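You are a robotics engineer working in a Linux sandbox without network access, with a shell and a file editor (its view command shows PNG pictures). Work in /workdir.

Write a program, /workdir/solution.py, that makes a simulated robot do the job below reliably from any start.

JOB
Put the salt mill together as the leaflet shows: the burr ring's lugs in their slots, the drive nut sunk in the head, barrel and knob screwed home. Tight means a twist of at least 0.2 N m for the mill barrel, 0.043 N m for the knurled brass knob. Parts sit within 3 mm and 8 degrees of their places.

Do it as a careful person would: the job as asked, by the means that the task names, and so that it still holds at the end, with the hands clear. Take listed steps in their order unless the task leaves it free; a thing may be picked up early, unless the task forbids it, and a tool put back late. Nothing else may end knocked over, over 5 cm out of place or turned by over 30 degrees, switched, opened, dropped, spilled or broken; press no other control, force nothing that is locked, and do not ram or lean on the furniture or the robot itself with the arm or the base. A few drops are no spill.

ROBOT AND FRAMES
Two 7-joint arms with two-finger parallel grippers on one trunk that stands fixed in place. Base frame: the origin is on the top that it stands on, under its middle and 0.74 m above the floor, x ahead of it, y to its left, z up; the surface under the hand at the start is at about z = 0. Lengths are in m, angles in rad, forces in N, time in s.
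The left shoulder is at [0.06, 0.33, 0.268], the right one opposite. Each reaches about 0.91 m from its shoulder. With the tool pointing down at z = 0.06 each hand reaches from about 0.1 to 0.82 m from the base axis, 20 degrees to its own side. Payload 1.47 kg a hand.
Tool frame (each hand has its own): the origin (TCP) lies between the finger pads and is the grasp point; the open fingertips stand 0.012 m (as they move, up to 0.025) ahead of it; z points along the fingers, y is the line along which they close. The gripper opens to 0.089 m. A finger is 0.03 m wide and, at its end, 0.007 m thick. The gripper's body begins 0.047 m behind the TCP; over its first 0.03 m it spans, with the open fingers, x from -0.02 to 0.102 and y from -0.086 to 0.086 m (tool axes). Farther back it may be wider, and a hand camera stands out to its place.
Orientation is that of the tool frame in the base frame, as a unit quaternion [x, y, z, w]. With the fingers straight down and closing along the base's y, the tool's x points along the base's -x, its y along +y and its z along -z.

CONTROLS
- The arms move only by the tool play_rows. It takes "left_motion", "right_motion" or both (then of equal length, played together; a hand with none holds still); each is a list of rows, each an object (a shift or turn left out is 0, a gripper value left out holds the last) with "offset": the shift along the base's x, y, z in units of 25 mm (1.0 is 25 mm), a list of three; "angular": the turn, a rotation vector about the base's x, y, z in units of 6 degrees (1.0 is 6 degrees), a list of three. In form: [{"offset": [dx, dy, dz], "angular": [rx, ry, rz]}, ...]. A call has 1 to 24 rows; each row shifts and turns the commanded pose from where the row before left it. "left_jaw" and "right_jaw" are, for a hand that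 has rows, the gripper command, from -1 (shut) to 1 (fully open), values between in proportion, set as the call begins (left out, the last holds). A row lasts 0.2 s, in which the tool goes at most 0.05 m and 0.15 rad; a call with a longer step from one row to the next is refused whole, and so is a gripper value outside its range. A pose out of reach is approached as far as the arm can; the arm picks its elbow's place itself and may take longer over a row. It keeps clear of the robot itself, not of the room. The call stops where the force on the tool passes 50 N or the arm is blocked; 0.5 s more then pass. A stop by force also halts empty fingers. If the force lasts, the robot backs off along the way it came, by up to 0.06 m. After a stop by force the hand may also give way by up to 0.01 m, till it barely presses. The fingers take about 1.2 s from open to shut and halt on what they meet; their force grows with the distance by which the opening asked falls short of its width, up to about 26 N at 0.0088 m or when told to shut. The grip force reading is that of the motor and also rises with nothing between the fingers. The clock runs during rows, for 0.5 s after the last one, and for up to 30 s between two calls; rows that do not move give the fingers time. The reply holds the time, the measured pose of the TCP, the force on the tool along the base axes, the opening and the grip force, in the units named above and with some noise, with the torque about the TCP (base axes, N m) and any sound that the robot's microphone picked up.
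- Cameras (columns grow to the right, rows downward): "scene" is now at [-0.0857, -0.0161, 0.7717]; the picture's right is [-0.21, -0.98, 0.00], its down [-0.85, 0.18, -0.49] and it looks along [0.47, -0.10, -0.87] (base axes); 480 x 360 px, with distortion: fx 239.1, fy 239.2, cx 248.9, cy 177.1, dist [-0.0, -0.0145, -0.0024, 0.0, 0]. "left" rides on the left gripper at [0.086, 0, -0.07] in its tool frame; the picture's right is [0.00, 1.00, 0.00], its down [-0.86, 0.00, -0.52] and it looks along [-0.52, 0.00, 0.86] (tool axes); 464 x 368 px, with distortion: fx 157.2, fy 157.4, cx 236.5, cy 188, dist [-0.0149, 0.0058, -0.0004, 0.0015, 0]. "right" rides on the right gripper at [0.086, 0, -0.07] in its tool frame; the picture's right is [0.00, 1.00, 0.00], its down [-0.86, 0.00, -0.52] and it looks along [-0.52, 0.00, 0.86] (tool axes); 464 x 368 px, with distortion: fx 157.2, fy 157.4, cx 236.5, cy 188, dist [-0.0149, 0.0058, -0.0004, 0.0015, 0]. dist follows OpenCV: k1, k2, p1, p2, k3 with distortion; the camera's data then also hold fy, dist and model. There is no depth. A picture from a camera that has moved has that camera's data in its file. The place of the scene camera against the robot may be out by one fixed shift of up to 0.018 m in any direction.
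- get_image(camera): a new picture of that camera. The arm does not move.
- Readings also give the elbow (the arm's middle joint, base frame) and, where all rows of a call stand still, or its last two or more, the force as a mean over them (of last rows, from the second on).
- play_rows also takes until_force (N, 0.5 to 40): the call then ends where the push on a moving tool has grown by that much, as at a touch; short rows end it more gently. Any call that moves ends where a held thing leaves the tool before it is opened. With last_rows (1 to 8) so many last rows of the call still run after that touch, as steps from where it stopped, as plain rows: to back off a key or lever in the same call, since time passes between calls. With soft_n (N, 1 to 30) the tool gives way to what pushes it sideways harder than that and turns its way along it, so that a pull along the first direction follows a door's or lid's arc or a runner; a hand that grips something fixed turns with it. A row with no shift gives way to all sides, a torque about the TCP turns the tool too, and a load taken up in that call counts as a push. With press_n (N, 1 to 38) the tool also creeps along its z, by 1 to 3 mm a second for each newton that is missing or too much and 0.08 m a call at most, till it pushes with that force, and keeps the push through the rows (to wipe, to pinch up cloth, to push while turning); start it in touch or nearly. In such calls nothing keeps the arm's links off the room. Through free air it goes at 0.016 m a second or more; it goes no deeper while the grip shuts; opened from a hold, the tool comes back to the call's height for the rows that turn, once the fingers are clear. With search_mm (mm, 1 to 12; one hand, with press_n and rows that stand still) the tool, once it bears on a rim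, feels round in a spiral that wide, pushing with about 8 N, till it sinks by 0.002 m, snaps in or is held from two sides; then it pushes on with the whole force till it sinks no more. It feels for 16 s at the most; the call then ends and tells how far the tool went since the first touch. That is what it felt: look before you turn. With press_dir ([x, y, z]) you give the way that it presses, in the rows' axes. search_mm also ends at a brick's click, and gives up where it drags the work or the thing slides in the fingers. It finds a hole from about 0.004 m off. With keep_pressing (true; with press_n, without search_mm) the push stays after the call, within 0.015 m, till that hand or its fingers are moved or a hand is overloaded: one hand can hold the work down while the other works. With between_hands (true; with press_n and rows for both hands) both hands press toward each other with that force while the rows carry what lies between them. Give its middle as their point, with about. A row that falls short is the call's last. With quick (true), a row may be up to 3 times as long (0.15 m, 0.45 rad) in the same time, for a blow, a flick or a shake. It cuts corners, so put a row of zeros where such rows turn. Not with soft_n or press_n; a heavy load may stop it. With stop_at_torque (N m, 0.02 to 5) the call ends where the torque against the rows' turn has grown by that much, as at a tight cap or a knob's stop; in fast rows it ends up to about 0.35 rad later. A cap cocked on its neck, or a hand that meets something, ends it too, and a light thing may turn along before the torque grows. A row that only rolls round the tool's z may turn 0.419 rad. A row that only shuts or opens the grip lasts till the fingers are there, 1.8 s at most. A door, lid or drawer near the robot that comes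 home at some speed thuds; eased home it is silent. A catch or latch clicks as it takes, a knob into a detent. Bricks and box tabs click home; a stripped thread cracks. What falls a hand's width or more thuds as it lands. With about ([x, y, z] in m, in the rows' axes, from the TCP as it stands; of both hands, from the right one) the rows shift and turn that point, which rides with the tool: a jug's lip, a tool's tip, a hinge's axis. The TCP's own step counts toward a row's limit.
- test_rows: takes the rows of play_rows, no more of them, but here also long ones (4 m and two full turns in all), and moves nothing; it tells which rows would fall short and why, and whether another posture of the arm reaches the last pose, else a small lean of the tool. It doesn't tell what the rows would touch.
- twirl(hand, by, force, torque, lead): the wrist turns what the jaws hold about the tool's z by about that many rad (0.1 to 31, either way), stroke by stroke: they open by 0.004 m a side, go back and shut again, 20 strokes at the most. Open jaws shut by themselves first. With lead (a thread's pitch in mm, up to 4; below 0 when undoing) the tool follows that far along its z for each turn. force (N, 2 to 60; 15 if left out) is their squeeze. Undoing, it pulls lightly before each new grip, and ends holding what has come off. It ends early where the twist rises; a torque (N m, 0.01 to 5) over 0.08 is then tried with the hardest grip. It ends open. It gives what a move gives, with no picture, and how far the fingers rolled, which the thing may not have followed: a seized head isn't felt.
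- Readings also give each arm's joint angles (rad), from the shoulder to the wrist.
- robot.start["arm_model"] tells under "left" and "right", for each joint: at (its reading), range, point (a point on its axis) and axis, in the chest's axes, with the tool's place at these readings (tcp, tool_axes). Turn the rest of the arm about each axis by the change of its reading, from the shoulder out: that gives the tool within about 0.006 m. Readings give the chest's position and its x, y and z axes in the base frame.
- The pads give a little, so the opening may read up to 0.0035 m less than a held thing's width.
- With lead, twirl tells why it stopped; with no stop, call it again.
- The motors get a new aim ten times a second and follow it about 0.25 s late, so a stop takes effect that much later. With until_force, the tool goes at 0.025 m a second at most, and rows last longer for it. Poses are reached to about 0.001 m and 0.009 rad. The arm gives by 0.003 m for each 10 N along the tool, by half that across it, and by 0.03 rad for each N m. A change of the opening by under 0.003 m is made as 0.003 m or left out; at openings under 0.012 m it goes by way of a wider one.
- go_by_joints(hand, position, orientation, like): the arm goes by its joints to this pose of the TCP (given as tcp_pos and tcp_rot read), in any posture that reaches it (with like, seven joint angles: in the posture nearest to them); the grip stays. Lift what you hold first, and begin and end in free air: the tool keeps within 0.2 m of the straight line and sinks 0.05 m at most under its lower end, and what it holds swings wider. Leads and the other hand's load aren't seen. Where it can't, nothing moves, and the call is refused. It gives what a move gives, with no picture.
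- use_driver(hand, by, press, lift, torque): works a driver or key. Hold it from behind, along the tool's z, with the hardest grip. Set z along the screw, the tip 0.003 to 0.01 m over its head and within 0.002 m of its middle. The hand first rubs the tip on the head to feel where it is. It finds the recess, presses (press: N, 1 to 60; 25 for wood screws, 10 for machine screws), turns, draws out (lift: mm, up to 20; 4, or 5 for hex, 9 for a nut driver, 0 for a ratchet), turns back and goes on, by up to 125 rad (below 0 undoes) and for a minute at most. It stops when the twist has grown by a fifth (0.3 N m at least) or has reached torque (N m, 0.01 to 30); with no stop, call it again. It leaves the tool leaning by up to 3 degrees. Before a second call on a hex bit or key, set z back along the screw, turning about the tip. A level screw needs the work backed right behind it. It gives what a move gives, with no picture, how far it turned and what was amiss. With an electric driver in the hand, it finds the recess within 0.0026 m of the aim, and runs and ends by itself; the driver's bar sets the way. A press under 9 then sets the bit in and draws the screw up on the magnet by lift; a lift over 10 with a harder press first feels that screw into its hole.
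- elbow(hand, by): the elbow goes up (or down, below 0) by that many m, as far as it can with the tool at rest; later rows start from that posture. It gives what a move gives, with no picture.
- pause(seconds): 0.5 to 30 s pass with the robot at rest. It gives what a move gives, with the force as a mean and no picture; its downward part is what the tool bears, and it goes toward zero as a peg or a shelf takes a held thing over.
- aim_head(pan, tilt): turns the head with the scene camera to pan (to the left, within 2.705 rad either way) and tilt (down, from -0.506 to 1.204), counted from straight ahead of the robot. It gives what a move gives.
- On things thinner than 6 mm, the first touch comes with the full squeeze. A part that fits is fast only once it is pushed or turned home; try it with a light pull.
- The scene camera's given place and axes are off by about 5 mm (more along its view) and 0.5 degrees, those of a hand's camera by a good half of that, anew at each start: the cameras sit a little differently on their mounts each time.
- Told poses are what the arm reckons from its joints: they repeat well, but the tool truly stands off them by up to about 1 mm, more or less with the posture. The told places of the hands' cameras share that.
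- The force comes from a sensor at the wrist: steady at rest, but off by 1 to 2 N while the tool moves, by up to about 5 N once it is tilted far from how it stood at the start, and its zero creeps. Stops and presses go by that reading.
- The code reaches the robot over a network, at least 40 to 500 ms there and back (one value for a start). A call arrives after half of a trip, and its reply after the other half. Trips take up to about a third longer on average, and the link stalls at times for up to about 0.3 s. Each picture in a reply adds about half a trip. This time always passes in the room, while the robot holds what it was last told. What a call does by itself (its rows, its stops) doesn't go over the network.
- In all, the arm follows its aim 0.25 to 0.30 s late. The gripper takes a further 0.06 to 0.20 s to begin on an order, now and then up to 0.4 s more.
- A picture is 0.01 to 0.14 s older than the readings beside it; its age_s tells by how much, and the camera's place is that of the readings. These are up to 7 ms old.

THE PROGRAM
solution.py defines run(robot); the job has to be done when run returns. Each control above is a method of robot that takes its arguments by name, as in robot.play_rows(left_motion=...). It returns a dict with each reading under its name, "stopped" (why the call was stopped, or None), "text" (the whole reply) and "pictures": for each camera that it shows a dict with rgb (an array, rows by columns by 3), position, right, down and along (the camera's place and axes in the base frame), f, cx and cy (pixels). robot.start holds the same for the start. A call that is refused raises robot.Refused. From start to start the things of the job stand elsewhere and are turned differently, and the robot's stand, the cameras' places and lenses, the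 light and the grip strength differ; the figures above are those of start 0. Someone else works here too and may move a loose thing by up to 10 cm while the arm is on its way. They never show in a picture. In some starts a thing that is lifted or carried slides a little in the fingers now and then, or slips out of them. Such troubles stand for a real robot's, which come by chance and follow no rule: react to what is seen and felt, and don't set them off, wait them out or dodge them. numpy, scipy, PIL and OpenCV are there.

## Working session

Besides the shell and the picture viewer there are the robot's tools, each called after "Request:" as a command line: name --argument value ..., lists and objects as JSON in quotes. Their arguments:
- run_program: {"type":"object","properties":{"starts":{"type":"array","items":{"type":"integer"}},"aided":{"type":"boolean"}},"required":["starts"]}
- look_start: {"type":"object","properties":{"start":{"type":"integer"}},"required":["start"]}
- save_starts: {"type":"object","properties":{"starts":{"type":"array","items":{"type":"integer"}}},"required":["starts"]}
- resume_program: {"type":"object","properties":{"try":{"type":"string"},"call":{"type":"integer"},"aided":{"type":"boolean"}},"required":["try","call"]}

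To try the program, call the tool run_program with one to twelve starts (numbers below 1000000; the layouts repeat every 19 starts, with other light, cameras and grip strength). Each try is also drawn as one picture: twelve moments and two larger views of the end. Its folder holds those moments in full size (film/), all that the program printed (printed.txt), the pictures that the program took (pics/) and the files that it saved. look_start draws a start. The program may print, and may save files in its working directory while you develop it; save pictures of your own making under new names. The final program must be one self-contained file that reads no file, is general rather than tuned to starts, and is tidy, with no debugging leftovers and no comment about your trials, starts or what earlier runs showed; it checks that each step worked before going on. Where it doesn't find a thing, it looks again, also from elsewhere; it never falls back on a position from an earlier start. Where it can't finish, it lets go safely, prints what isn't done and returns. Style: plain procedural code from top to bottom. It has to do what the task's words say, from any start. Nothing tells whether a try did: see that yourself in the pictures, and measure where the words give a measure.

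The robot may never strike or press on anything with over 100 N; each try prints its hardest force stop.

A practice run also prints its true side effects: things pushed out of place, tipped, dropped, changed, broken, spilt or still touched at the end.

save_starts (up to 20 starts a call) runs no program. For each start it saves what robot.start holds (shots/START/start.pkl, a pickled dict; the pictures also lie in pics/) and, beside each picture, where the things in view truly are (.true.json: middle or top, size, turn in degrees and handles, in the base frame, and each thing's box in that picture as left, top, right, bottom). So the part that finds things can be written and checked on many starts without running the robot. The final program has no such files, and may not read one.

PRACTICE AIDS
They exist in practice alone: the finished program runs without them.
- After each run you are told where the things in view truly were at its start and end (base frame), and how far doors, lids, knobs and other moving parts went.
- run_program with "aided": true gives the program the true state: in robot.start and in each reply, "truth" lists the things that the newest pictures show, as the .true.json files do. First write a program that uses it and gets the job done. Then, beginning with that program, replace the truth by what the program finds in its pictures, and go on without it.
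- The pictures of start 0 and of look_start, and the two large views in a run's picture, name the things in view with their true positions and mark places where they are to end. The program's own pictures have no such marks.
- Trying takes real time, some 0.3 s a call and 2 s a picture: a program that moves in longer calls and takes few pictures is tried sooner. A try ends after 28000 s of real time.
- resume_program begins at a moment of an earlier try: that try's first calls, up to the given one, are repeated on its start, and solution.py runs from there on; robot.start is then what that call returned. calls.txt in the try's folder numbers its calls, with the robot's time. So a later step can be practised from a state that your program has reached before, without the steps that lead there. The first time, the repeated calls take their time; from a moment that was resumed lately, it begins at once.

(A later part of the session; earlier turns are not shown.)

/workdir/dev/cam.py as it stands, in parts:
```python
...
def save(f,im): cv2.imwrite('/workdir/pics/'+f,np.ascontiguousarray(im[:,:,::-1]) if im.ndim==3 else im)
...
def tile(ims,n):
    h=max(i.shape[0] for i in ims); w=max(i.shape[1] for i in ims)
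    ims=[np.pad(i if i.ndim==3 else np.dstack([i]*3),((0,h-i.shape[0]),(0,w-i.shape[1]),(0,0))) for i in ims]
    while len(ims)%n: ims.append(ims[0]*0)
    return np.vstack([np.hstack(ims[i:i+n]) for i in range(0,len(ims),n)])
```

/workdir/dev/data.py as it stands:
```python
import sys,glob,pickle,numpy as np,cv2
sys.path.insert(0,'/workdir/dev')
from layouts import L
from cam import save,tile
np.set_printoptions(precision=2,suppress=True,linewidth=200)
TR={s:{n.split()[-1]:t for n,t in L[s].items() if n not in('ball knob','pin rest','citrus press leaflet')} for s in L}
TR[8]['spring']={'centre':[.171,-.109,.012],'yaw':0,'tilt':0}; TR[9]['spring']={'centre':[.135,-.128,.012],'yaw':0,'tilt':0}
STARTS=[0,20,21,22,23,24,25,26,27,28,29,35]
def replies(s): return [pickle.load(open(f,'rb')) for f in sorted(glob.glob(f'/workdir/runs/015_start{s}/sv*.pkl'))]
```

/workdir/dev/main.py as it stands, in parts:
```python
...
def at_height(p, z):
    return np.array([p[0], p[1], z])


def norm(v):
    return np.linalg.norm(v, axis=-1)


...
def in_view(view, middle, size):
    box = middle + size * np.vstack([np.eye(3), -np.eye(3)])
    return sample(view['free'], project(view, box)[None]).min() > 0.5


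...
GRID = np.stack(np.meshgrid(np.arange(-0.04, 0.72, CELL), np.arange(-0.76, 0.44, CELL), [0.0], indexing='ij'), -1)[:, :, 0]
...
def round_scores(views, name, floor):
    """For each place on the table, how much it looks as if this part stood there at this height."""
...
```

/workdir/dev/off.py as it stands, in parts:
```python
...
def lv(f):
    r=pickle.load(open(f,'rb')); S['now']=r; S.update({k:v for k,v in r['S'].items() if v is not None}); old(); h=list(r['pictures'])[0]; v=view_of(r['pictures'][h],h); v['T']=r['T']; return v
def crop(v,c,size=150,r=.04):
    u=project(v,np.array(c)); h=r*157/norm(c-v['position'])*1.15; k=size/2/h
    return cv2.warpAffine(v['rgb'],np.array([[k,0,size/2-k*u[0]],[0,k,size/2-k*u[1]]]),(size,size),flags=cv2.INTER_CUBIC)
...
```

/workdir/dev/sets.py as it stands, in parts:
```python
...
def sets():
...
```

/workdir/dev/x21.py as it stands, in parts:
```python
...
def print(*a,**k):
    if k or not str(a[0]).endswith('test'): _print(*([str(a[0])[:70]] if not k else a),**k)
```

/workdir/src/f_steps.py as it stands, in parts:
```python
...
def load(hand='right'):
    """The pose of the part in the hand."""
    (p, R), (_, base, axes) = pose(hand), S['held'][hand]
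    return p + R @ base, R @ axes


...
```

Request:
run_program --starts '[57,58,59,60,61,62,63,64,65,66,67,68]' --aided true

```text
start 57: the program ran to its end; ended at 1389 s after 1380 calls; force stops 0; side effects: none; picture: runs/021_start57/film.png
truly, at the start (base frame, m): mill foot middle [0.5, 0.178, 0.015], turned -23.0 degrees; mill spindle middle [0.396, -0.207, 0.027], turned -107.0 degrees; mill spring middle [0.41, -0.037, 0.012], turned -108.0 degrees; burr ring middle [0.464, 0.008, 0.014], turned 114.0 degrees; brass band middle [0.236, -0.08, 0.004], turned 24.0 degrees; guide bush middle [0.316, -0.023, 0.009], turned 103.0 degrees; mill head middle [0.319, 0.084, 0.019], turned -83.0 degrees; hexagon drive nut middle [0.42, 0.15, 0.007], turned 132.0 degrees; mill barrel middle [0.216, -0.285, 0.049], turned 62.0 degrees; knurled brass knob middle [0.304, -0.081, 0.01], turned 160.0 degrees; hinge pin middle [0.345, 0.282, 0.02], turned -79.0 degrees; pin rest middle [0.345, 0.3, 0.01], turned -90.0 degrees; reamer cone middle [0.45, 0.335, 0.018], turned -90.0 degrees; pin cap middle [0.345, 0.334, 0.02], turned 67.0 degrees; spindle rest middle [0.384, -0.246, 0.014], turned -107.0 degrees; ball knob middle [0.25, 0.31, 0.015], turned -90.0 degrees
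truly, at the end (base frame, m): mill foot middle [0.302, -0.172, 0.015], turned -100.0 degrees; mill spring middle [0.302, -0.172, 0.04], turned 2.0 degrees; burr ring middle [0.302, -0.172, 0.028], turned -97.0 degrees; brass band middle [0.303, -0.172, 0.107], turned 67.0 degrees; mill head middle [0.303, -0.171, 0.13], turned -28.0 degrees; hexagon drive nut middle [0.303, -0.171, 0.149], turned 148.0 degrees; mill barrel middle [0.302, -0.172, 0.067], turned 45.0 degrees; knurled brass knob middle [0.303, -0.171, 0.171], turned 131.0 degrees; press lever middle [0.36, 0.585, 0.031], turned -90.0 degrees; juice funnel middle [0.417, 0.685, 0.016], turned -180.0 degrees
ring: the ring is no longer where it was
The salt mill is assembled.

start 58: the program ran to its end; ended at 339 s after 218 calls; force stops 0; side effects: none; picture: runs/021_start58/film.png
truly, at the start (base frame, m): mill foot middle [0.097, -0.15, 0.015], turned 34.0 degrees; mill spindle middle [0.441, -0.146, 0.027], turned -82.0 degrees; mill spring middle [0.296, -0.196, 0.012], turned 170.0 degrees; burr ring middle [0.336, 0.106, 0.014], turned -158.0 degrees; brass band middle [0.274, -0.022, 0.004], turned -151.0 degrees; guide bush middle [0.333, -0.11, 0.009], turned -79.0 degrees; mill head middle [0.227, -0.17, 0.019], turned -3.0 degrees; hexagon drive nut middle [0.458, 0.224, 0.007], turned 30.0 degrees; mill barrel middle [0.335, -0.32, 0.049], turned -14.0 degrees; knurled brass knob middle [0.353, -0.058, 0.01], turned -76.0 degrees; salt mill leaflet middle [0.61, -0.175, 0.133], turned -93.0 degrees; spindle rest middle [0.446, -0.186, 0.014], turned -82.0 degrees; hinge pin middle [0.345, 0.282, 0.02], turned -79.0 degrees
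truly, at the end (base frame, m): mill foot middle [0.43, 0.04, 0.015], turned 4.0 degrees; mill spindle middle [0.43, 0.041, 0.086], turned 109.0 degrees; mill spring middle [0.296, -0.196, 0.012], turned 170.0 degrees; burr ring middle [0.336, 0.106, 0.014], turned -158.0 degrees; brass band middle [0.274, -0.022, 0.004], turned -151.0 degrees; guide bush middle [0.333, -0.11, 0.009], turned -79.0 degrees; mill head middle [0.227, -0.17, 0.019], turned -3.0 degrees; hexagon drive nut middle [0.458, 0.224, 0.007], turned 30.0 degrees; mill barrel middle [0.335, -0.32, 0.049], turned -14.0 degrees; knurled brass knob middle [0.353, -0.058, 0.01], turned -76.0 degrees; press lever middle [0.36, 0.585, 0.031], turned -90.0 degrees; juice funnel middle [0.417, 0.685, 0.016], turned -180.0 degrees
the spindle is nowhere to be seen
Not done: spindle, spring, ring, barrel, screwing of the barrel, band,

start 59: the program ran to its end; ended at 1361 s after 1064 calls; force stops 0; side effects: none; picture: runs/021_start59/film.png
truly, at the start (base frame, m): mill foot middle [0.374, -0.038, 0.015], turned -126.0 degrees; mill spindle middle [0.461, -0.154, 0.027], turned -85.0 degrees; mill spring middle [0.421, 0.12, 0.006], turned 18.0 degrees; burr ring middle [0.206, -0.091, 0.014], turned 126.0 degrees; brass band middle [0.436, 0.078, 0.004], turned 172.0 degrees; guide bush middle [0.317, 0.064, 0.009], turned 93.0 degrees; mill head middle [0.297, -0.264, 0.019], turned -119.0 degrees; hexagon drive nut middle [0.317, -0.114, 0.007], turned 92.0 degrees; mill barrel middle [0.085, -0.116, 0.049], turned 101.0 degrees; knurled brass knob middle [0.436, -0.359, 0.01], turned -24.0 degrees; salt mill leaflet middle [0.608, -0.125, 0.133], turned -91.0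 degrees; spindle rest middle [0.464, -0.195, 0.014], turned -85.0 degrees; hinge pin middle [0.345, 0.282, 0.02], turned -79.0 degrees; reamer cone middle [0.45, 0.335, 0.018], turned -90.0 degrees; pin rest middle [0.345, 0.3, 0.01], turned -90.0 degrees; pin cap middle [0.345, 0.334, 0.02], turned 67.0 degrees
truly, at the end (base frame, m): mill foot middle [0.374, -0.037, 0.015], turned -138.0 degrees; mill spindle middle [0.374, -0.037, 0.086], turned -76.0 degrees; mill spring middle [0.374, -0.037, 0.04], turned -32.0 degrees; brass band middle [0.374, -0.037, 0.107], turned 172.0 degrees; guide bush middle [0.374, -0.037, 0.116], turned 75.0 degrees; mill head middle [0.374, -0.037, 0.13], turned 25.0 degrees; hexagon drive nut middle [0.374, -0.037, 0.149], turned -159.0 degrees; mill barrel middle [0.374, -0.037, 0.067], turned 45.0 degrees; knurled brass knob middle [0.374, -0.037, 0.171], turned -97.0 degrees; press lever middle [0.36, 0.585, 0.031], turned -90.0 degrees; juice funnel middle [0.417, 0.685, 0.016], turned -180.0 degrees
truly, parts that move: light switch rocker turns from -7 (shut) to 7 (open) degrees: 7 at the start, 7 to 7 on the way, 7 at the end
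The salt mill is assembled.

start 60: the program ran to its end; ended at 1678 s after 1284 calls; force stops 0; side effects: none; picture: runs/021_start60/film.png
truly, at the start (base frame, m): mill foot middle [0.383, -0.047, 0.015], turned -163.0 degrees; mill spindle middle [0.455, -0.166, 0.027], turned -90.0 degrees; mill spring middle [0.443, 0.025, 0.012], turned -153.0 degrees; burr ring middle [0.348, 0.166, 0.014], turned -20.0 degrees; brass band middle [0.209, -0.048, 0.004], turned 50.0 degrees; guide bush middle [0.206, -0.124, 0.009], turned -74.0 degrees; mill head middle [0.174, -0.252, 0.019], turned 31.0 degrees; hexagon drive nut middle [0.375, 0.055, 0.007], turned 23.0 degrees; mill barrel middle [0.359, -0.178, 0.049], turned 130.0 degrees; knurled brass knob middle [0.25, -0.221, 0.01], turned -101.0 degrees; spindle rest middle [0.455, -0.207, 0.014], turned -90.0 degrees; salt mill leaflet middle [0.61, -0.085, 0.133], turned -96.0 degrees; hinge pin middle [0.345, 0.282, 0.02], turned -79.0 degrees; pin rest middle [0.345, 0.3, 0.01], turned -90.0 degrees; pin cap middle [0.345, 0.334, 0.02], turned 67.0 degrees; ball knob middle [0.25, 0.31, 0.015], turned -90.0 degrees
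truly, at the end (base frame, m): mill foot middle [0.322, -0.018, 0.015], turned 141.0 degrees; mill spindle middle [0.321, -0.018, 0.086], turned -48.0 degrees; mill spring middle [0.322, -0.018, 0.04], turned 67.0 degrees; brass band middle [0.322, -0.017, 0.107], turned 24.0 degrees; guide bush middle [0.322, -0.017, 0.116], turned -105.0 degrees; mill head middle [0.321, -0.018, 0.13], turned 143.0 degrees; hexagon drive nut middle [0.322, -0.018, 0.149], turned -41.0 degrees; mill barrel middle [0.322, -0.018, 0.067], turned 104.0 degrees; knurled brass knob middle [0.322, -0.018, 0.171], turned 154.0 degrees; press lever middle [0.36, 0.585, 0.031], turned -90.0 degrees; juice funnel middle [0.417, 0.685, 0.016], turned -180.0 degrees
band: the band sticks 6 mm above its seat
The salt mill is assembled.

start 61: the program ran to its end; ended at 373 s after 227 calls; force stops 0; side effects: none; picture: runs/021_start61/film.png
truly, at the start (base frame, m): mill foot middle [0.362, 0.189, 0.015], turned -166.0 degrees; mill spindle middle [0.434, -0.072, 0.027], turned -83.0 degrees; mill spring middle [0.285, -0.361, 0.012], turned -14.0 degrees; burr ring middle [0.183, -0.063, 0.014], turned -73.0 degrees; brass band middle [0.263, -0.027, 0.004], turned -38.0 degrees; guide bush middle [0.242, -0.118, 0.009], turned 165.0 degrees; mill head middle [0.397, 0.085, 0.019], turned -68.0 degrees; hexagon drive nut middle [0.211, 0.068, 0.007], turned -88.0 degrees; mill barrel middle [0.456, -0.34, 0.049], turned 88.0 degrees; knurled brass knob middle [0.31, -0.194, 0.01], turned -150.0 degrees; spindle rest middle [0.439, -0.113, 0.014], turned -83.0 degrees; hinge pin middle [0.345, 0.282, 0.02], turned -79.0 degrees; salt mill leaflet middle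 [0.606, -0.085, 0.133], turned -90.0 degrees; pin rest middle [0.345, 0.3, 0.01], turned -90.0 degrees; pin cap middle [0.345, 0.334, 0.02], turned 67.0 degrees; ball knob middle [0.25, 0.31, 0.015], turned -90.0 degrees
truly, at the end (base frame, m): mill foot middle [0.33, -0.1, 0.015], turned 164.0 degrees; mill spindle middle [0.33, -0.099, 0.086], turned 46.0 degrees; burr ring middle [0.183, -0.063, 0.014], turned -73.0 degrees; brass band middle [0.263, -0.027, 0.004], turned -38.0 degrees; guide bush middle [0.242, -0.118, 0.009], turned 165.0 degrees; mill head middle [0.397, 0.085, 0.019], turned -68.0 degrees; hexagon drive nut middle [0.211, 0.068, 0.007], turned -88.0 degrees; mill barrel middle [0.456, -0.34, 0.049], turned 88.0 degrees; knurled brass knob middle [0.31, -0.194, 0.01], turned -150.0 degrees; juice cup middle [0.26, 0.695, 0.031], turned -90.0 degrees; press lever middle [0.36, 0.585, 0.031], turned -90.0 degrees; juice funnel middle [0.417, 0.685, 0.016], turned -180.0 degrees
truly, parts that move: light switch rocker turns from -7 (shut) to 7 (open) degrees: 7 at the start, 7 to 7 on the way, 7 at the end
the spindle is nowhere to be seen
Not done: spindle, spring, ring, barrel, screwing of the barrel, band,

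start 62: the program ran to its end; ended at 319 s after 219 calls; force stops 0; side effects: none; picture: runs/021_start62/film.png
truly, at the start (base frame, m): mill foot middle [0.341, -0.196, 0.015], turned -176.0 degrees; mill spindle middle [0.44, -0.178, 0.027], turned -87.0 degrees; mill spring middle [0.294, -0.121, 0.012], turned -102.0 degrees; burr ring middle [0.267, -0.261, 0.014], turned -29.0 degrees; brass band middle [0.412, 0.1, 0.004], turned -107.0 degrees; guide bush middle [0.232, -0.157, 0.009], turned -146.0 degrees; mill head middle [0.306, 0.081, 0.019], turned -163.0 degrees; hexagon drive nut middle [0.299, -0.068, 0.007], turned 42.0 degrees; mill barrel middle [0.541, -0.342, 0.049], turned -33.0 degrees; knurled brass knob middle [0.428, 0.002, 0.01], turned -167.0 degrees; spindle rest middle [0.442, -0.219, 0.014], turned -87.0 degrees; light switch rocker middle [0.736, -0.4, 0.453], turned to 7.0 degrees (shut -7.0, open 7.0); salt mill leaflet middle [0.615, -0.066, 0.133], turned -85.0 degrees; hinge pin middle [0.345, 0.282, 0.02], turned -79.0 degrees; pin rest middle [0.345, 0.3, 0.01], turned -90.0 degrees; pin cap middle [0.345, 0.334, 0.02], turned 67.0 degrees
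truly, at the end (base frame, m): mill foot middle [0.2, -0.04, 0.015], turned -176.0 degrees; mill spindle middle [0.307, -0.128, 0.007], turned 128.0 degrees; mill spring middle [0.294, -0.121, 0.012], turned -102.0 degrees; burr ring middle [0.267, -0.261, 0.014], turned -29.0 degrees; brass band middle [0.412, 0.1, 0.004], turned -107.0 degrees; guide bush middle [0.23, -0.155, 0.009], turned -144.0 degrees; mill head middle [0.306, 0.081, 0.019], turned -163.0 degrees; hexagon drive nut middle [0.299, -0.068, 0.007], turned 42.0 degrees; mill barrel middle [0.541, -0.342, 0.049], turned -33.0 degrees; knurled brass knob middle [0.428, 0.002, 0.01], turned -167.0 degrees; press lever middle [0.36, 0.585, 0.031], turned -90.0 degrees; juice funnel middle [0.417, 0.685, 0.016], turned -180.0 degrees
truly, parts that move: light switch rocker turns from -7 (shut) to 7 (open) degrees: 7 at the start, 7 to 7 on the way, 7 at the end
the spindle is nowhere to be seen
Not done: spindle, spring, ring, barrel, screwing of the barrel, band,

start 63: the program ran to its end; ended at 1887 s after 1561 calls; force stops 0; side effects: none; picture: runs/021_start63/film.png
truly, at the start (base frame, m): mill foot middle [0.232, 0.019, 0.015], turned -101.0 degrees; mill spindle middle [0.482, -0.205, 0.027], turned -95.0 degrees; mill spring middle [0.145, -0.257, 0.012], turned -67.0 degrees; burr ring middle [0.386, 0.098, 0.014], turned 176.0 degrees; brass band middle [0.46, 0.152, 0.004], turned 134.0 degrees; guide bush middle [0.32, 0.088, 0.009], turned -5.0 degrees; mill head middle [0.344, 0.014, 0.019], turned -163.0 degrees; hexagon drive nut middle [0.264, -0.172, 0.007], turned 111.0 degrees; mill barrel middle [0.327, -0.114, 0.049], turned 180.0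 degrees; knurled brass knob middle [0.518, -0.377, 0.01], turned 175.0 degrees; hinge pin middle [0.345, 0.282, 0.02], turned -79.0 degrees; pin rest middle [0.345, 0.3, 0.01], turned -90.0 degrees; pin cap middle [0.345, 0.334, 0.02], turned 67.0 degrees; spindle rest middle [0.478, -0.246, 0.014], turned -95.0 degrees; ball knob middle [0.25, 0.31, 0.015], turned -90.0 degrees; salt mill leaflet middle [0.627, -0.101, 0.133], turned -90.0 degrees
truly, at the end (base frame, m): mill foot middle [0.184, -0.048, 0.015], turned -146.0 degrees; mill spindle middle [0.185, -0.048, 0.086], turned -160.0 degrees; mill spring middle [0.184, -0.047, 0.04], turned 60.0 degrees; burr ring middle [0.184, -0.048, 0.028], turned -143.0 degrees; brass band middle [0.184, -0.048, 0.107], turned 155.0 degrees; guide bush middle [0.184, -0.048, 0.116], turned -57.0 degrees; mill head middle [0.185, -0.048, 0.13], turned -119.0 degrees; hexagon drive nut middle [0.185, -0.048, 0.149], turned -64.0 degrees; mill barrel middle [0.184, -0.048, 0.067], turned -145.0 degrees; knurled brass knob middle [0.185, -0.048, 0.171], turned 166.0 degrees; press lever middle [0.36, 0.585, 0.031], turned -90.0 degrees; juice funnel middle [0.417, 0.685, 0.016], turned 180.0 degrees
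foot: the foot is no longer where it was
foot: stopped in row 4 (right hand): the held thing left the tool; the
ring: the ring's lugs do not find their slots
nut: the part has slipped out
The salt mill is assembled.

start 64: the program ran to its end; ended at 2223 s after 1719 calls; force stops 0; side effects: none; picture: runs/021_start64/film.png
truly, at the start (base frame, m): mill foot middle [0.296, -0.307, 0.015], turned -174.0 degrees; mill spindle middle [0.455, -0.381, 0.027], turned -80.0 degrees; mill spring middle [0.171, -0.517, 0.012], turned 44.0 degrees; burr ring middle [0.278, -0.212, 0.014], turned 178.0 degrees; brass band middle [0.141, -0.179, 0.004], turned -47.0 degrees; guide bush middle [0.2, -0.274, 0.009], turned 78.0 degrees; mill head middle [0.327, -0.056, 0.019], turned -14.0 degrees; hexagon drive nut middle [0.417, -0.228, 0.007], turned 52.0 degrees; mill barrel middle [0.176, -0.436, 0.049], turned 13.0 degrees; knurled brass knob middle [0.288, -0.401, 0.01], turned -65.0 degrees; hinge pin middle [0.345, 0.082, 0.02], turned -79.0 degrees; reamer cone middle [0.45, 0.135, 0.018], turned -90.0 degrees; pin cap middle [0.345, 0.134, 0.02], turned 67.0 degrees; pin rest middle [0.345, 0.1, 0.01], turned -90.0 degrees; green press stand middle [0.416, 0.26, 0.08], turned -90.0 degrees; ball knob middle [0.25, 0.11, 0.015], turned -90.0 degrees
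truly, at the end (base frame, m): mill foot middle [0.441, -0.133, 0.015], turned -92.0 degrees; mill spindle middle [0.441, -0.133, 0.086], turned 141.0 degrees; burr ring middle [0.441, -0.133, 0.028], turned -90.0 degrees; brass band middle [0.441, -0.132, 0.107], turned -64.0 degrees; mill head middle [0.441, -0.132, 0.13], turned 60.0 degrees; hexagon drive nut middle [0.441, -0.132, 0.149], turned 58.0 degrees; mill barrel middle [0.441, -0.133, 0.067], turned 66.0 degrees; knurled brass knob middle [0.441, -0.132, 0.171], turned -150.0 degrees
truly, parts that move: light switch rocker turns from -7 (shut) to 7 (open) degrees: 7 at the start, 7 to 7 on the way, 7 at the end
spring: the part has slipped out
ring: the ring's lugs do not find their slots
barrel: stopped in row 5 (right hand): the held thing left the tool; t
band: stopped in row 4 (right hand): the held thing left the tool; the
The salt mill is assembled.

start 65: the program ran to its end; ended at 1969 s after 1590 calls; force stops 0; side effects: none; picture: runs/021_start65/film.png
truly, at the start (base frame, m): mill foot middle [0.135, -0.049, 0.015], turned 82.0 degrees; mill spindle middle [0.352, -0.178, 0.027], turned -75.0 degrees; burr ring middle [0.232, -0.039, 0.014], turned -12.0 degrees; brass band middle [0.233, -0.149, 0.004], turned -78.0 degrees; guide bush middle [0.143, -0.164, 0.009], turned 176.0 degrees; mill head middle [0.33, 0.056, 0.019], turned 118.0 degrees; hexagon drive nut middle [0.214, 0.174, 0.007], turned 116.0 degrees; mill barrel middle [0.247, -0.248, 0.049], turned 33.0 degrees; knurled brass knob middle [0.263, -0.339, 0.01], turned 162.0 degrees; salt mill leaflet middle [0.567, -0.141, 0.133], turned -85.0 degrees; spindle rest middle [0.363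, -0.218, 0.014], turned -75.0 degrees; hinge pin middle [0.295, 0.282, 0.02], turned -79.0 degrees
truly, at the end (base frame, m): mill foot middle [0.391, -0.04, 0.015], turned 6.0 degrees; mill spring middle [0.392, -0.039, 0.04], turned 172.0 degrees; burr ring middle [0.391, -0.04, 0.028], turned 10.0 degrees; brass band middle [0.392, -0.039, 0.107], turned -77.0 degrees; guide bush middle [0.391, -0.04, 0.116], turned 162.0 degrees; mill head middle [0.391, -0.04, 0.13], turned -166.0 degrees; hexagon drive nut middle [0.391, -0.04, 0.149], turned 70.0 degrees; mill barrel middle [0.391, -0.04, 0.067], turned 14.0 degrees; knurled brass knob middle [0.391, -0.04, 0.171], turned 46.0 degrees; juice cup middle [0.21, 0.695, 0.031], turned -90.0 degrees; press lever middle [0.31, 0.585, 0.031], turned -90.0 degrees; juice funnel middle [0.367, 0.685, 0.016], turned -180.0 degrees; green press stand middle [0.366, 0.46, 0.08], turned -90.0 degrees
foot: stopped in row 4 (left hand): the held thing left the tool; the 
ring: the part has slipped out
nut: the part has slipped out
nut: the grip on the nut failed
The salt mill is assembled.

start 66: the program ran to its end; ended at 1158 s after 1005 calls; force stops 0; side effects: none; picture: runs/021_start66/film.png
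truly, at the start (base frame, m): mill foot middle [0.442, 0.061, 0.015], turned 60.0 degrees; mill spindle middle [0.435, -0.169, 0.027], turned -99.0 degrees; burr ring middle [0.333, -0.043, 0.014], turned 4.0 degrees; brass band middle [0.368, 0.175, 0.004], turned -129.0 degrees; guide bush middle [0.272, 0.068, 0.009], turned -42.0 degrees; mill head middle [0.294, -0.133, 0.019], turned 54.0 degrees; hexagon drive nut middle [0.338, 0.019, 0.007], turned 25.0 degrees; mill barrel middle [0.348, -0.245, 0.049], turned 178.0 degrees; knurled brass knob middle [0.249, -0.213, 0.01], turned -4.0 degrees; spindle rest middle [0.428, -0.21, 0.014], turned -99.0 degrees; salt mill leaflet middle [0.598, -0.092, 0.133], turned -89.0 degrees; hinge pin middle [0.345, 0.282, 0.02], turned -79.0 degrees; pin rest middle [0.345, 0.3, 0.01], turned -90.0 degrees; pin cap middle [0.345, 0.334, 0.02], turned 67.0 degrees; ball knob middle [0.25, 0.31, 0.015], turned -90.0 degrees; reamer cone middle [0.45, 0.335, 0.018], turned -90.0 degrees
truly, at the end (base frame, m): mill foot middle [0.188, -0.037, 0.015], turned -24.0 degrees; mill spindle middle [0.188, -0.037, 0.086], turned 66.0 degrees; burr ring middle [0.188, -0.037, 0.028], turned 158.0 degrees; brass band middle [0.368, 0.175, 0.004], turned -129.0 degrees; guide bush middle [0.272, 0.068, 0.009], turned -42.0 degrees; mill head middle [0.291, -0.127, 0.019], turned 54.0 degrees; hexagon drive nut middle [0.338, 0.019, 0.007], turned 25.0 degrees; mill barrel middle [0.313, -0.184, 0.044], turned -166.0 degrees; knurled brass knob middle [0.249, -0.213, 0.01], turned -4.0 degrees; press lever middle [0.36, 0.585, 0.031], turned -90.0 degrees; juice funnel middle [0.417, 0.685, 0.016], turned -180.0 degrees
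truly, parts that move: light switch rocker turns from -7 (shut) to 7 (open) degrees: 7 at the start, 7 to 7 on the way, 7 at the end
solution.py:1459: RuntimeWarning: invalid value encountered in arccos
  n=S['held'][h][0]; b,A=load(h); t=D['T'][n]; d=(np.array(t['centre'])-b-A[:,2]*HEIGHT[n]/2)@pose(h)[1]*1000; a=t['tilt']-np.degrees(np.arccos(min(1,A[2,2])))
ring: the ring's lugs do not find their slots
the barrel is nowhere to be seen
Not done: barrel, screwing of the barrel, band, bush, head, nut, knob

start 67: the program ran to its end; ended at 367 s after 224 calls; force stops 0; side effects: none; picture: runs/021_start67/film.png
truly, at the start (base frame, m): mill foot middle [0.361, -0.184, 0.015], turned -6.0 degrees; mill spindle middle [0.451, -0.15, 0.027], turned -90.0 degrees; mill spring middle [0.401, -0.376, 0.012], turned 113.0 degrees; burr ring middle [0.368, -0.062, 0.014], turned -95.0 degrees; brass band middle [0.262, -0.313, 0.004], turned 14.0 degrees; guide bush middle [0.367, 0.165, 0.009], turned 151.0 degrees; mill head middle [0.24, 0.02, 0.019], turned -159.0 degrees; hexagon drive nut middle [0.332, 0.021, 0.007], turned -26.0 degrees; mill barrel middle [0.376, -0.286, 0.049], turned -90.0 degrees; knurled brass knob middle [0.233, -0.157, 0.01], turned 176.0 degrees; salt mill leaflet middle [0.615, -0.052, 0.133], turned -85.0 degrees; spindle rest middle [0.451, -0.191, 0.014], turned -90.0 degrees; hinge pin middle [0.345, 0.282, 0.02], turned -79.0 degrees; pin rest middle [0.345, 0.3, 0.01], turned -90.0 degrees; reamer cone middle [0.45, 0.335, 0.018], turned -90.0 degrees; pin cap middle [0.345, 0.334, 0.02], turned 67.0 degrees
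truly, at the end (base frame, m): mill foot middle [0.42, 0.07, 0.015], turned -21.0 degrees; mill spindle middle [0.42, 0.07, 0.086], turned 90.0 degrees; mill spring middle [0.401, -0.376, 0.012], turned 113.0 degrees; burr ring middle [0.368, -0.062, 0.014], turned -95.0 degrees; brass band middle [0.262, -0.313, 0.004], turned 14.0 degrees; guide bush middle [0.367, 0.165, 0.009], turned 151.0 degrees; mill head middle [0.24, 0.02, 0.019], turned -159.0 degrees; hexagon drive nut middle [0.332, 0.021, 0.007], turned -26.0 degrees; mill barrel middle [0.376, -0.286, 0.049], turned -90.0 degrees; knurled brass knob middle [0.233, -0.157, 0.01], turned 176.0 degrees; press lever middle [0.36, 0.585, 0.031], turned -90.0 degrees; juice funnel middle [0.417, 0.685, 0.016], turned 180.0 degrees
the spindle is nowhere to be seen
Not done: spindle, spring, ring, barrel, screwing of the barrel, band,

start 68: the program ran to its end; ended at 1744 s after 1260 calls; force stops 0; side effects: none; picture: runs/021_start68/film.png
truly, at the start (base frame, m): mill foot middle [0.373, 0.015, 0.015], turned -95.0 degrees; mill spindle middle [0.459, -0.163, 0.027], turned -86.0 degrees; mill spring middle [0.482, -0.043, 0.012], turned 102.0 degrees; burr ring middle [0.293, -0.177, 0.014], turned -32.0 degrees; brass band middle [0.441, 0.113, 0.004], turned -98.0 degrees; guide bush middle [0.379, -0.146, 0.009], turned -116.0 degrees; mill head middle [0.413, -0.382, 0.019], turned -125.0 degrees; hexagon drive nut middle [0.296, 0.078, 0.007], turned -44.0 degrees; mill barrel middle [0.256, -0.058, 0.049], turned -179.0 degrees; knurled brass knob middle [0.334, -0.092, 0.01], turned -54.0 degrees; hinge pin middle [0.345, 0.282, 0.02], turned -79.0 degrees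; spindle rest middle [0.462, -0.204, 0.014], turned -86.0 degrees; pin rest middle [0.345, 0.3, 0.01], turned -90.0 degrees; reamer cone middle [0.45, 0.335, 0.018], turned -90.0 degrees; pin cap middle [0.345, 0.334, 0.02], turned 67.0 degrees; salt mill leaflet middle [0.627, -0.101, 0.133], turned -88.0 degrees
truly, at the end (base frame, m): mill foot middle [0.373, 0.015, 0.015], turned -102.0 degrees; mill spindle middle [0.373, 0.015, 0.086], turned 116.0 degrees; mill spring middle [0.373, 0.016, 0.04], turned -92.0 degrees; burr ring middle [0.373, 0.015, 0.028], turned 80.0 degrees; brass band middle [0.373, 0.015, 0.107], turned -100.0 degrees; guide bush middle [0.373, 0.015, 0.116], turned -98.0 degrees; mill head middle [0.373, 0.015, 0.13], turned 7.0 degrees; hexagon drive nut middle [0.373, 0.015, 0.149], turned 123.0 degrees; mill barrel middle [0.373, 0.015, 0.067], turned 142.0 degrees; knurled brass knob middle [0.373, 0.015, 0.171], turned -153.0 degrees; press lever middle [0.36, 0.585, 0.031], turned -90.0 degrees; juice funnel middle [0.417, 0.685, 0.016], turned -180.0 degrees
truly, parts that move: light switch rocker turns from -7 (shut) to 7 (open) degrees: 7 at the start, 7 to 7 on the way, 7 at the end
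ring: the ring is no longer where it was
The salt mill is assembled.
```

```bash
cd /workdir; for s in 57 58 59 60 61 62 63 64 65 66 67 68; do echo "== $s $(grep ^PLAN runs/021_start$s/log.txt | sed 's/np.str_//g; s/[()'"'"']//g')"; grep "^DROP\|^TROUBLE\|^ONMILL\|^DBG\|^REFUSED" runs/021_start$s/log.txt | cut -c1-90 | tr '\n' ';'; echo; done; grep -v "^  [0-9]" runs/021_start62/log.txt | tail -18 | grep cand;  grep -v "^  [0-9]" runs/021_start66/log.txt | tail -28 | grep cand
```

```text
== 57 PLAN {head: lift, ring: swing, bush: over} {band, nut, spindle, ring} [True]
DROP ring swing;TROUBLE ['spring'] test;TROUBLE ['spring'] the ring is no longer where it was;DROP bush over;TROUBLE ['band'] test;ONMILL bush [ 0.3  -0.17  0.11] 0.47209077512605635;DROP head lift;TROUBLE ['bush'] test;
== 58 PLAN {spindle: over, head: swing, bush: lift} {barrel, spring, spindle} [False]
DROP spindle over;TROUBLE ['foot'] test;
== 59 PLAN {barrel: swing, spindle: swing, ring: swing} {foot, band, spindle} [True]
DROP spindle swing;TROUBLE ['foot'] test;DROP ring swing;TROUBLE ['spring'] test;DROP barrel swing;TROUBLE ['ring'] test;
== 60 PLAN {spindle: swing, ring: lift, knob: lift} {head, ring} [True]
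DROP spindle swing;TROUBLE ['foot'] test;DROP ring lift;TROUBLE ['spring'] test;TROUBLE ['screwing of the barrel'] the band sticks 6 mm above its seat;DROP knob lift;TROUBLE ['nut'] test;REFUSED go_by_joints pick_up/fetch/put_down/approach/travel/swing/swing it found no way th;REFUSED go_by_joints pick_up/fetch/put_down/approach/travel/swing/swing it found no way th;REFUSED go_by_joints pick_up/fetch/put_down/approach/travel/swing/swing it found no way th;
== 61 PLAN {spindle: over, knob: lift, bush: over} {ring, band} [True]
DROP spindle over;TROUBLE ['foot'] test;
== 62 PLAN {spindle: lift, ring: lift, band: lift} {head, spindle, bush} [True]
DROP spindle lift;TROUBLE ['foot'] test;
== 63 PLAN {bush: swing, band: over, ring: over} {barrel, knob, head, nut, foot} [False]
TROUBLE [] the foot is no longer where it was;TROUBLE [] stopped in row 4 (right hand): the held thing left the tool; the commanded pose;DROP ring over;TROUBLE ['spring'] test;ONMILL ring [ 0.18 -0.05  0.02] 0.5269065841898557;TROUBLE ['spring'] the ring's lugs do not find their slots;DROP band over;TROUBLE ['screwing of the barrel'] test;ONMILL band [ 0.18 -0.05  0.1 ] 0.49747494105620127;DROP bush swing;TROUBLE ['band'] test;TROUBLE ['head'] the part has slipped out;
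== 64 PLAN {spindle: lift, ring: over, nut: swing} {band} [False]
DROP spindle lift;TROUBLE ['foot'] test;TROUBLE ['spindle'] the part has slipped out;DROP ring over;TROUBLE ['spring'] test;ONMILL ring [ 0.44 -0.13  0.02] 0.5102116124028007;TROUBLE ['spring'] the ring's lugs do not find their slots;TROUBLE ['ring'] stopped in row 5 (right hand): the held thing left the tool; the commande;TROUBLE ['screwing of the barrel'] stopped in row 4 (right hand): the held thing left the ;DROP nut swing;TROUBLE ['head'] test;
== 65 PLAN {nut: swing, knob: swing, spindle: swing} {spindle, ring, barrel} [True]
TROUBLE [] stopped in row 4 (left hand): the held thing left the tool; the commanded pose ;DROP spindle swing;TROUBLE ['foot'] test;TROUBLE ['spring'] the part has slipped out;TROUBLE ['head'] the part has slipped out;DROP nut swing;TROUBLE ['head'] test;TROUBLE ['head'] the grip on the nut failed;DROP knob swing;TROUBLE ['nut'] test;
== 66 PLAN {spring: lift, ring: lift, barrel: lift} {ring} [False]
DROP spring lift;TROUBLE ['spindle'] test;DROP ring lift;TROUBLE ['spring'] test;TROUBLE ['spring'] the ring's lugs do not find their slots;DROP barrel lift;TROUBLE ['ring'] test;ONMILL barrel [ 0.19 -0.04  0.01] 0.1498034732907924;
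== 67 PLAN {ring: swing, spindle: over, spring: over} {spindle, knob} [False]
DROP spindle over;TROUBLE ['foot'] test;
== 68 PLAN {ring: swing, barrel: swing, spindle: lift} {spindle, barrel} [False]
DROP spindle lift;TROUBLE ['foot'] test;TROUBLE ['spring'] the ring is no longer where it was;DROP ring swing;TROUBLE ['spring'] test;DROP barrel swing;TROUBLE ['ring'] test;
  cand nut [299. -69.] lean 0 sc 0.85 su 0.55 q 0.50 (299,-68 y42 t0 z0)
  cand spring [ 254.6 -173.4] lean 90 sc 0.22 su 0.57 q 0.23 (294,-121 y-102 t0 z0)
  cand spring [345.4 336.6] lean 90 sc 0.17 su 0.23 q 0.08 (294,-121 y-102 t0 z0)
  cand barrel [ 315.86 -193.25] lean 92 sc 0.29 su 0.20 q 0.10 (313,-184 y-166 t69 z-10)
  cand foot [187.68 -37.04] lean 0 sc 0.62 su 0.45 q 0.34 (188,-37 y-24 t0 z0)
  cand head [ 290.42 -126.62] lean 0 sc 0.49 su 0.27 q 0.18 (291,-127 y54 t0 z0)
  cand head [ 326.23 -213.71] lean 84 sc 0.36 su 0.20 q 0.11 (291,-127 y54 t0 z0)
  cand head [ 308.3 -167.5] lean 84 sc 0.18 su 0.15 q 0.05 (291,-127 y54 t0 z0)
  cand band [366.35 175.65] lean 0 sc 0.59 su 0.48 q 0.35 (368,175 y-129 t0 z0)
  cand bush [271.12  67.7 ] lean 0 sc 0.75 su 0.52 q 0.44 (272,68 y-42 t0 z0)
  cand knob [ 249.  -212.7] lean 0 sc 0.75 su 0.39 q 0.33 (249,-213 y-4 t0 z0)
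  cand nut [337.  20.] lean 0 sc 0.83 su 0.52 q 0.47 (338,19 y25 t0 z0)
  cand barrel [ 313.66 -190.09] lean 92 sc 0.48 su 0.20 q 0.13 (313,-184 y-166 t69 z-10)
  cand barrel [ 310.94 -184.69] lean 92 sc 0.29 su 0.16 q 0.08 (313,-184 y-166 t69 z-10)
```

```bash
cd /workdir; for s in 57 68; do grep -B1 "TROUBLE.*no longer" runs/021_start$s/log.txt | cut -c1-200; done; for s in 63 64 66; do grep "^PRE ring\|^OVER ring\|TROUBLE.*lugs" runs/021_start$s/log.txt | grep -B2 TROUBLE | cut -c1-170; grep "^MILL foot" runs/021_start$s/log.txt | sed -n 4p | cut -c1-170; done; grep -v "^  cand" runs/021_start60/log.txt | grep -A75 "^PRE band" | grep -B75 -m1 "TROUBLE" | cut -c1-170 | sed -n '1,22p;$p'
```

```text
PRE ring [350.3  -86.72  14.  ] lean 180 yaw 0 true (376,-39 y150 t180 z0) oblique [  3.2  -10.4    4.08] 0.03 0.05
TROUBLE ['spring'] the ring is no longer where it was
PRE ring [ 291.7 -177.7   14. ] lean 0 yaw 148 true (356,-209 y-27 t0 z0) oblique [ 6.35  0.42 -4.95] 0.05 0.09
TROUBLE ['spring'] the ring is no longer where it was
PRE ring [180.04 -49.47  30.1 ] lean 0 yaw 60 true (180,-48 y-120 t0 z14) oblique [ 2.36 -0.73 -1.84] 0.41 0.42
OVER ring [180.72 -49.79 181.98] [-0.    0.65 -1.7 ] 0.43 true (182,-49 y177 t0 z180) mill True [-0.79 -0.3   0.61] 0.49
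TROUBLE ['spring'] the ring's lugs do not find their slots
MILL foot [179.63 -49.47] true (180,-48 y-120 t0 z0) | spring [-0.3  1.7] 0.34 (180,-48 y-71 t0 z28) spindle (180,-48 y62 t0 z4) slots 62
PRE ring [ 439.93 -130.66   31.7 ] lean 0 yaw 82 true (440,-131 y81 t0 z14) oblique [ 4.55  1.24 -3.54] 0.37 0.42
OVER ring [ 439.11 -130.87  181.79] [ 0.34  0.58 -3.  ] 0.50 true (439,-131 y-180 t0 z178) mill True [-0.48  0.35  0.37] 0.48
TROUBLE ['spring'] the ring's lugs do not find their slots
MILL foot [ 440.11 -131.26] true (440,-131 y-99 t0 z0) | spindle [-0.3 -1.4] 0.40 (440,-132 y-120 t0 z4) spindle (440,-132 y-120 t0 z4) slots 81
PRE ring [421.02 -20.3   14.  ] lean 0 yaw 133 true (421,-20 y132 t0 z0) oblique [ 0.57  0.08 -0.5 ] 0.51 0.51
OVER ring [189.67 -40.06 181.8 ] [ 0.6 -0.  -2.3] 0.30 true (190,-39 y150 t4 z177) mill True [-0.24  0.3   0.18] 0.44
TROUBLE ['spring'] the ring's lugs do not find their slots
MILL foot [189.81 -40.74] true (190,-41 y-30 t0 z0) | spring [ 2.3 -1.3] 0.28 (190,-41 y-26 t0 z28) spindle (190,-41 y60 t0 z4) slots 150
PRE band [210.73 -47.32   4.  ] lean 0 yaw 0 true (209,-48 y50 t0 z0) oblique [-0.37 -0.21 -0.  ] 0.60 0.60
  650 t893 r take/take/lower_round [210.3 -47.7  24.6] y-105 t-0 F 0.5 0.1 0.6 Mz 0.01 w70.0 q3 0.1 q7 -0.2  
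  651 t896 r take/shut_on/set_jaws [211.2 -47.4  24.8] y-105 t-0 F 0.5 0.2 0.5 Mz 0.01 w54.1 q3 0.1 q7 -0.2  
  652 t898 r take/take/move_by [210.6 -47.8  64.4] y-105 t0 F 0.2 0.6 -0.4 Mz 0.0 w54.1 q3 0.1 q7 -0.3 up-63.4 off(-0 -0 -0 -0)
  656 t900 r thread_on/approach/travel [210.9 -47.5 140.8] y-105 t0 F 0.3 0.3 0.1 Mz 0.01 w54.1 q3 0.1 q7 -0.3 up13.0 off(0 -1 0 -0)
  657 t902 r travel/swing/swing [210.9 -47.6 139.9] y-135 t0 F 0.3 0.5 -0.1 Mz 0.01 w54.1 q3 0.0 q7 0.3 up12.1 off(-1 -0 0 -0)
  659 t904 r thread_on/approach/travel [320.9 -15.2 207.3] y-135 t0 F 0.4 0.4 0.2 Mz 0.01 w54.1 q3 -0.1 q7 0.1 up79.5 off(0 -0 -1 -0)
OVER band [320.78 -15.3  182.3 ] [ 0.3 -0.3 -0. ] 0.66 true (321,-15 y20 t0 z182) mill True [-0.28 -0.71  0.  ] 0.48
  663 t912 r thread_on/feel_down/move_by [320.7 -15.4 158.8] y-135 t0 F 0.5 0.5 0.4 Mz 0.01 w54.1 q3 -0.1 q7 0.1 up31.0 off(-0 -1 0 -0)
  664 t916 r thread_on/feel_down/move_by [320.9 -14.5 137. ] y-135 t0 F 0.6 0.4 -0.4 Mz 0.01 w54.1 q3 -0.1 q7 0.1 up9.2 off(-0 -1 0 9) TOUCH
  665 t917 r thread_on [320.4 -15.  140.7] y-135 t0 F 0.5 0.2 0.3 Mz 0.0 w54.1 q3 -0.1 q7 0.1 up12.9 off(-0 -0 -0 9)
  666 t919 r thread_on/feel_down/move_by [320.3 -14.6 134. ] y-135 t0 F 0.9 1.2 -0.4 Mz 0.01 w53.6 q3 -0.1 q7 0.1 up6.2 off(-0 0 0 12) TOUCH
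  667 t920 r thread_on [321.2 -15.1 137.6] y-135 t0 F 0.3 0.5 0.6 Mz 0.0 w53.6 q3 -0.1 q7 0.1 up9.8 off(0 -0 -0 11)
  668 t922 r thread_on/feel_down/move_by [320.5 -15.  134.5] y-135 t0 F 0.2 0.6 -0.1 Mz 0.0 w53.6 q3 -0.1 q7 0.1 up6.7 off(-0 -0 -0 12) TOUCH
  669 t923 r thread_on [321.9 -15.2 138. ] y-135 t0 F -0.1 1.1 -0.3 Mz 0.0 w53.6 q3 -0.1 q7 0.1 up10.2 off(-0 -1 0 12)
  670 t925 r thread_on/feel_down/move_by [322.1 -14.3 136.5] y-135 t0 F 0.0 0.7 1.0 Mz 0.0 w53.6 q3 -0.1 q7 0.1 up8.7 off(-0 -1 -0 12) TOUCH
  671 t926 r thread_on [321.9 -14.2 139.4] y-135 t0 F 0.4 0.2 -0.2 Mz 0.01 w53.6 q3 -0.1 q7 0.1 up11.6 off(-0 -1 -0 12)
  672 t928 r thread_on/feel_down/move_by [322.  -14.  136.6] y-135 t0 F 0.3 0.1 0.8 Mz 0.0 w53.6 q3 -0.1 q7 0.1 up8.8 off(-1 -1 -0 12) TOUCH
  673 t929 r thread_on [320.1 -14.  139.1] y-135 t0 F 1.3 -0.3 -0.1 Mz 0.0 w53.6 q3 -0.1 q7 0.1 up11.3 off(-1 -1 0 12)
  674 t930 r thread_on/feel_down/move_by [321.1 -13.8 136.8] y-135 t0 F 0.9 -0.5 0.5 Mz 0.02 w53.6 q3 -0.1 q7 0.1 up9.0 off(-1 -1 0 12) TOUCH
  675 t932 r thread_on [319.8 -15.6 139.6] y-135 t0 F 1.3 0.7 -0.7 Mz 0.01 w53.6 q3 -0.1 q7 0.1 up11.8 off(0 -1 -0 12)
  676 t934 r thread_on/feel_down/move_by [320.1 -15.  134.7] y-135 t0 F 1.5 0.3 0.5 Mz 0.02 w53.6 q3 -0.1 q7 0.1 up6.9 off(-1 -1 -0 12) TOUCH
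TROUBLE ['screwing of the barrel'] the band sticks 6 mm above its seat
```

```bash
cd /workdir; python dev/sets.py | grep "^021\|Counter"; cat > /tmp/t6.py <<'EOF'
exec(open('/workdir/dev/off.py').read())
c,o=pickle.load(open('/workdir/dev/sets.pkl','rb')); ims=[]
for s,p in((58,(.43,.04,.02)),(61,(.33,-.1,.02)),(62,(.245,-.175,.01)),(66,(.313,-.184,.04))):
    fs=[f for n,f,t in o if '021_start%d'%s in f[0]][-2]; V=[lv(f) for f in fs]; p=np.array(p)
    V=sorted([v for v in V if in_view(v,p,.015)],key=lambda v:norm(v['position']-p))
    ims+=[crop(v,p,150,.05 if s!=66 else .09) for v in V[:4]]
    print(s,[ (round_scores(V,'spindle',z)*(norm(GRID-at_height(p,0))<.015)).max().round(2) for z in(-.007,.007,.021)])
save('v.png',tile(ims,8))
EOF
python /tmp/t6.py
```

```text
021_start59/0149_1_look_closely.pkl [388. -95.  22.] 114.0 104 [-0.009, 0.053]
021_start60/0114_1_look_closely.pkl [ 455. -166.   27.] -90.0 90 [0.017, 0.037]
021_start60/0239_1_look_closely.pkl [275. -68.  28.] -118.0 96 [0.01, 0.046]
021_start64/0178_1_look_closely.pkl [ 328. -416.    6.] -169.0 93 [-0.009, 0.022]
021_start65/0349_1_look_closely.pkl [403.  28.  21.] 166.0 103 [-0.008, 0.05]
021_start68/0149_1_look_closely.pkl [ 507. -167.    6.] -131.0 93 [-0.008, 0.021]
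Counter({'spindle': 97, 'ring': 46, 'barrel': 20, 'spring': 15, 'nut': 14, 'foot': 11, 'knob': 8, 'band': 4, 'bush': 3, 'head': 1})
021_start58/0140_1_overview.pkl [430.  41.  86.] 109.0 0 [0.004, 0.167]
021_start58/0179_1_overview.pkl [430.  41.  86.] 109.0 0 [0.004, 0.167]
021_start59/0106_1_overview.pkl [388. -95.  22.] 114.0 104 [-0.009, 0.053]
021_start60/0196_1_overview.pkl [275. -68.  28.] -118.0 96 [0.01, 0.046]
021_start61/0149_1_overview.pkl [330. -99.  86.] 46.0 0 [0.004, 0.167]
021_start61/0188_1_overview.pkl [330. -99.  86.] 46.0 0 [0.004, 0.167]
021_start62/0141_1_overview.pkl [ 307. -128.    7.] 128.0 93 [-0.011, 0.024]
021_start62/0180_1_overview.pkl [ 307. -128.    7.] 128.0 93 [-0.011, 0.024]
021_start64/0135_1_overview.pkl [ 328. -416.    6.] -169.0 93 [-0.009, 0.022]
021_start65/0306_1_overview.pkl [403.  28.  21.] 166.0 103 [-0.008, 0.05]
021_start67/0146_1_overview.pkl [420.  70.  86.] 90.0 0 [0.004, 0.167]
021_start67/0185_1_overview.pkl [420.  70.  86.] 90.0 0 [0.004, 0.167]
021_start68/0106_1_overview.pkl [ 507. -167.    6.] -131.0 93 [-0.008, 0.021]
Counter({'spindle': 50, 'ring': 15, 'barrel': 12, 'bush': 11, 'spring': 8, 'nut': 8, 'foot': 5, 'band': 4, 'knob': 3, 'head': 2})
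58 [np.float32(0.0), np.float32(0.0), np.float32(-0.0)]
61 [np.float32(-0.0), np.float32(0.0), np.float32(0.0)]
62 [np.float32(0.56), np.float32(0.37), np.float32(0.07)]
66 [np.float32(-0.0), np.float32(0.0), np.float32(-0.0)]
```

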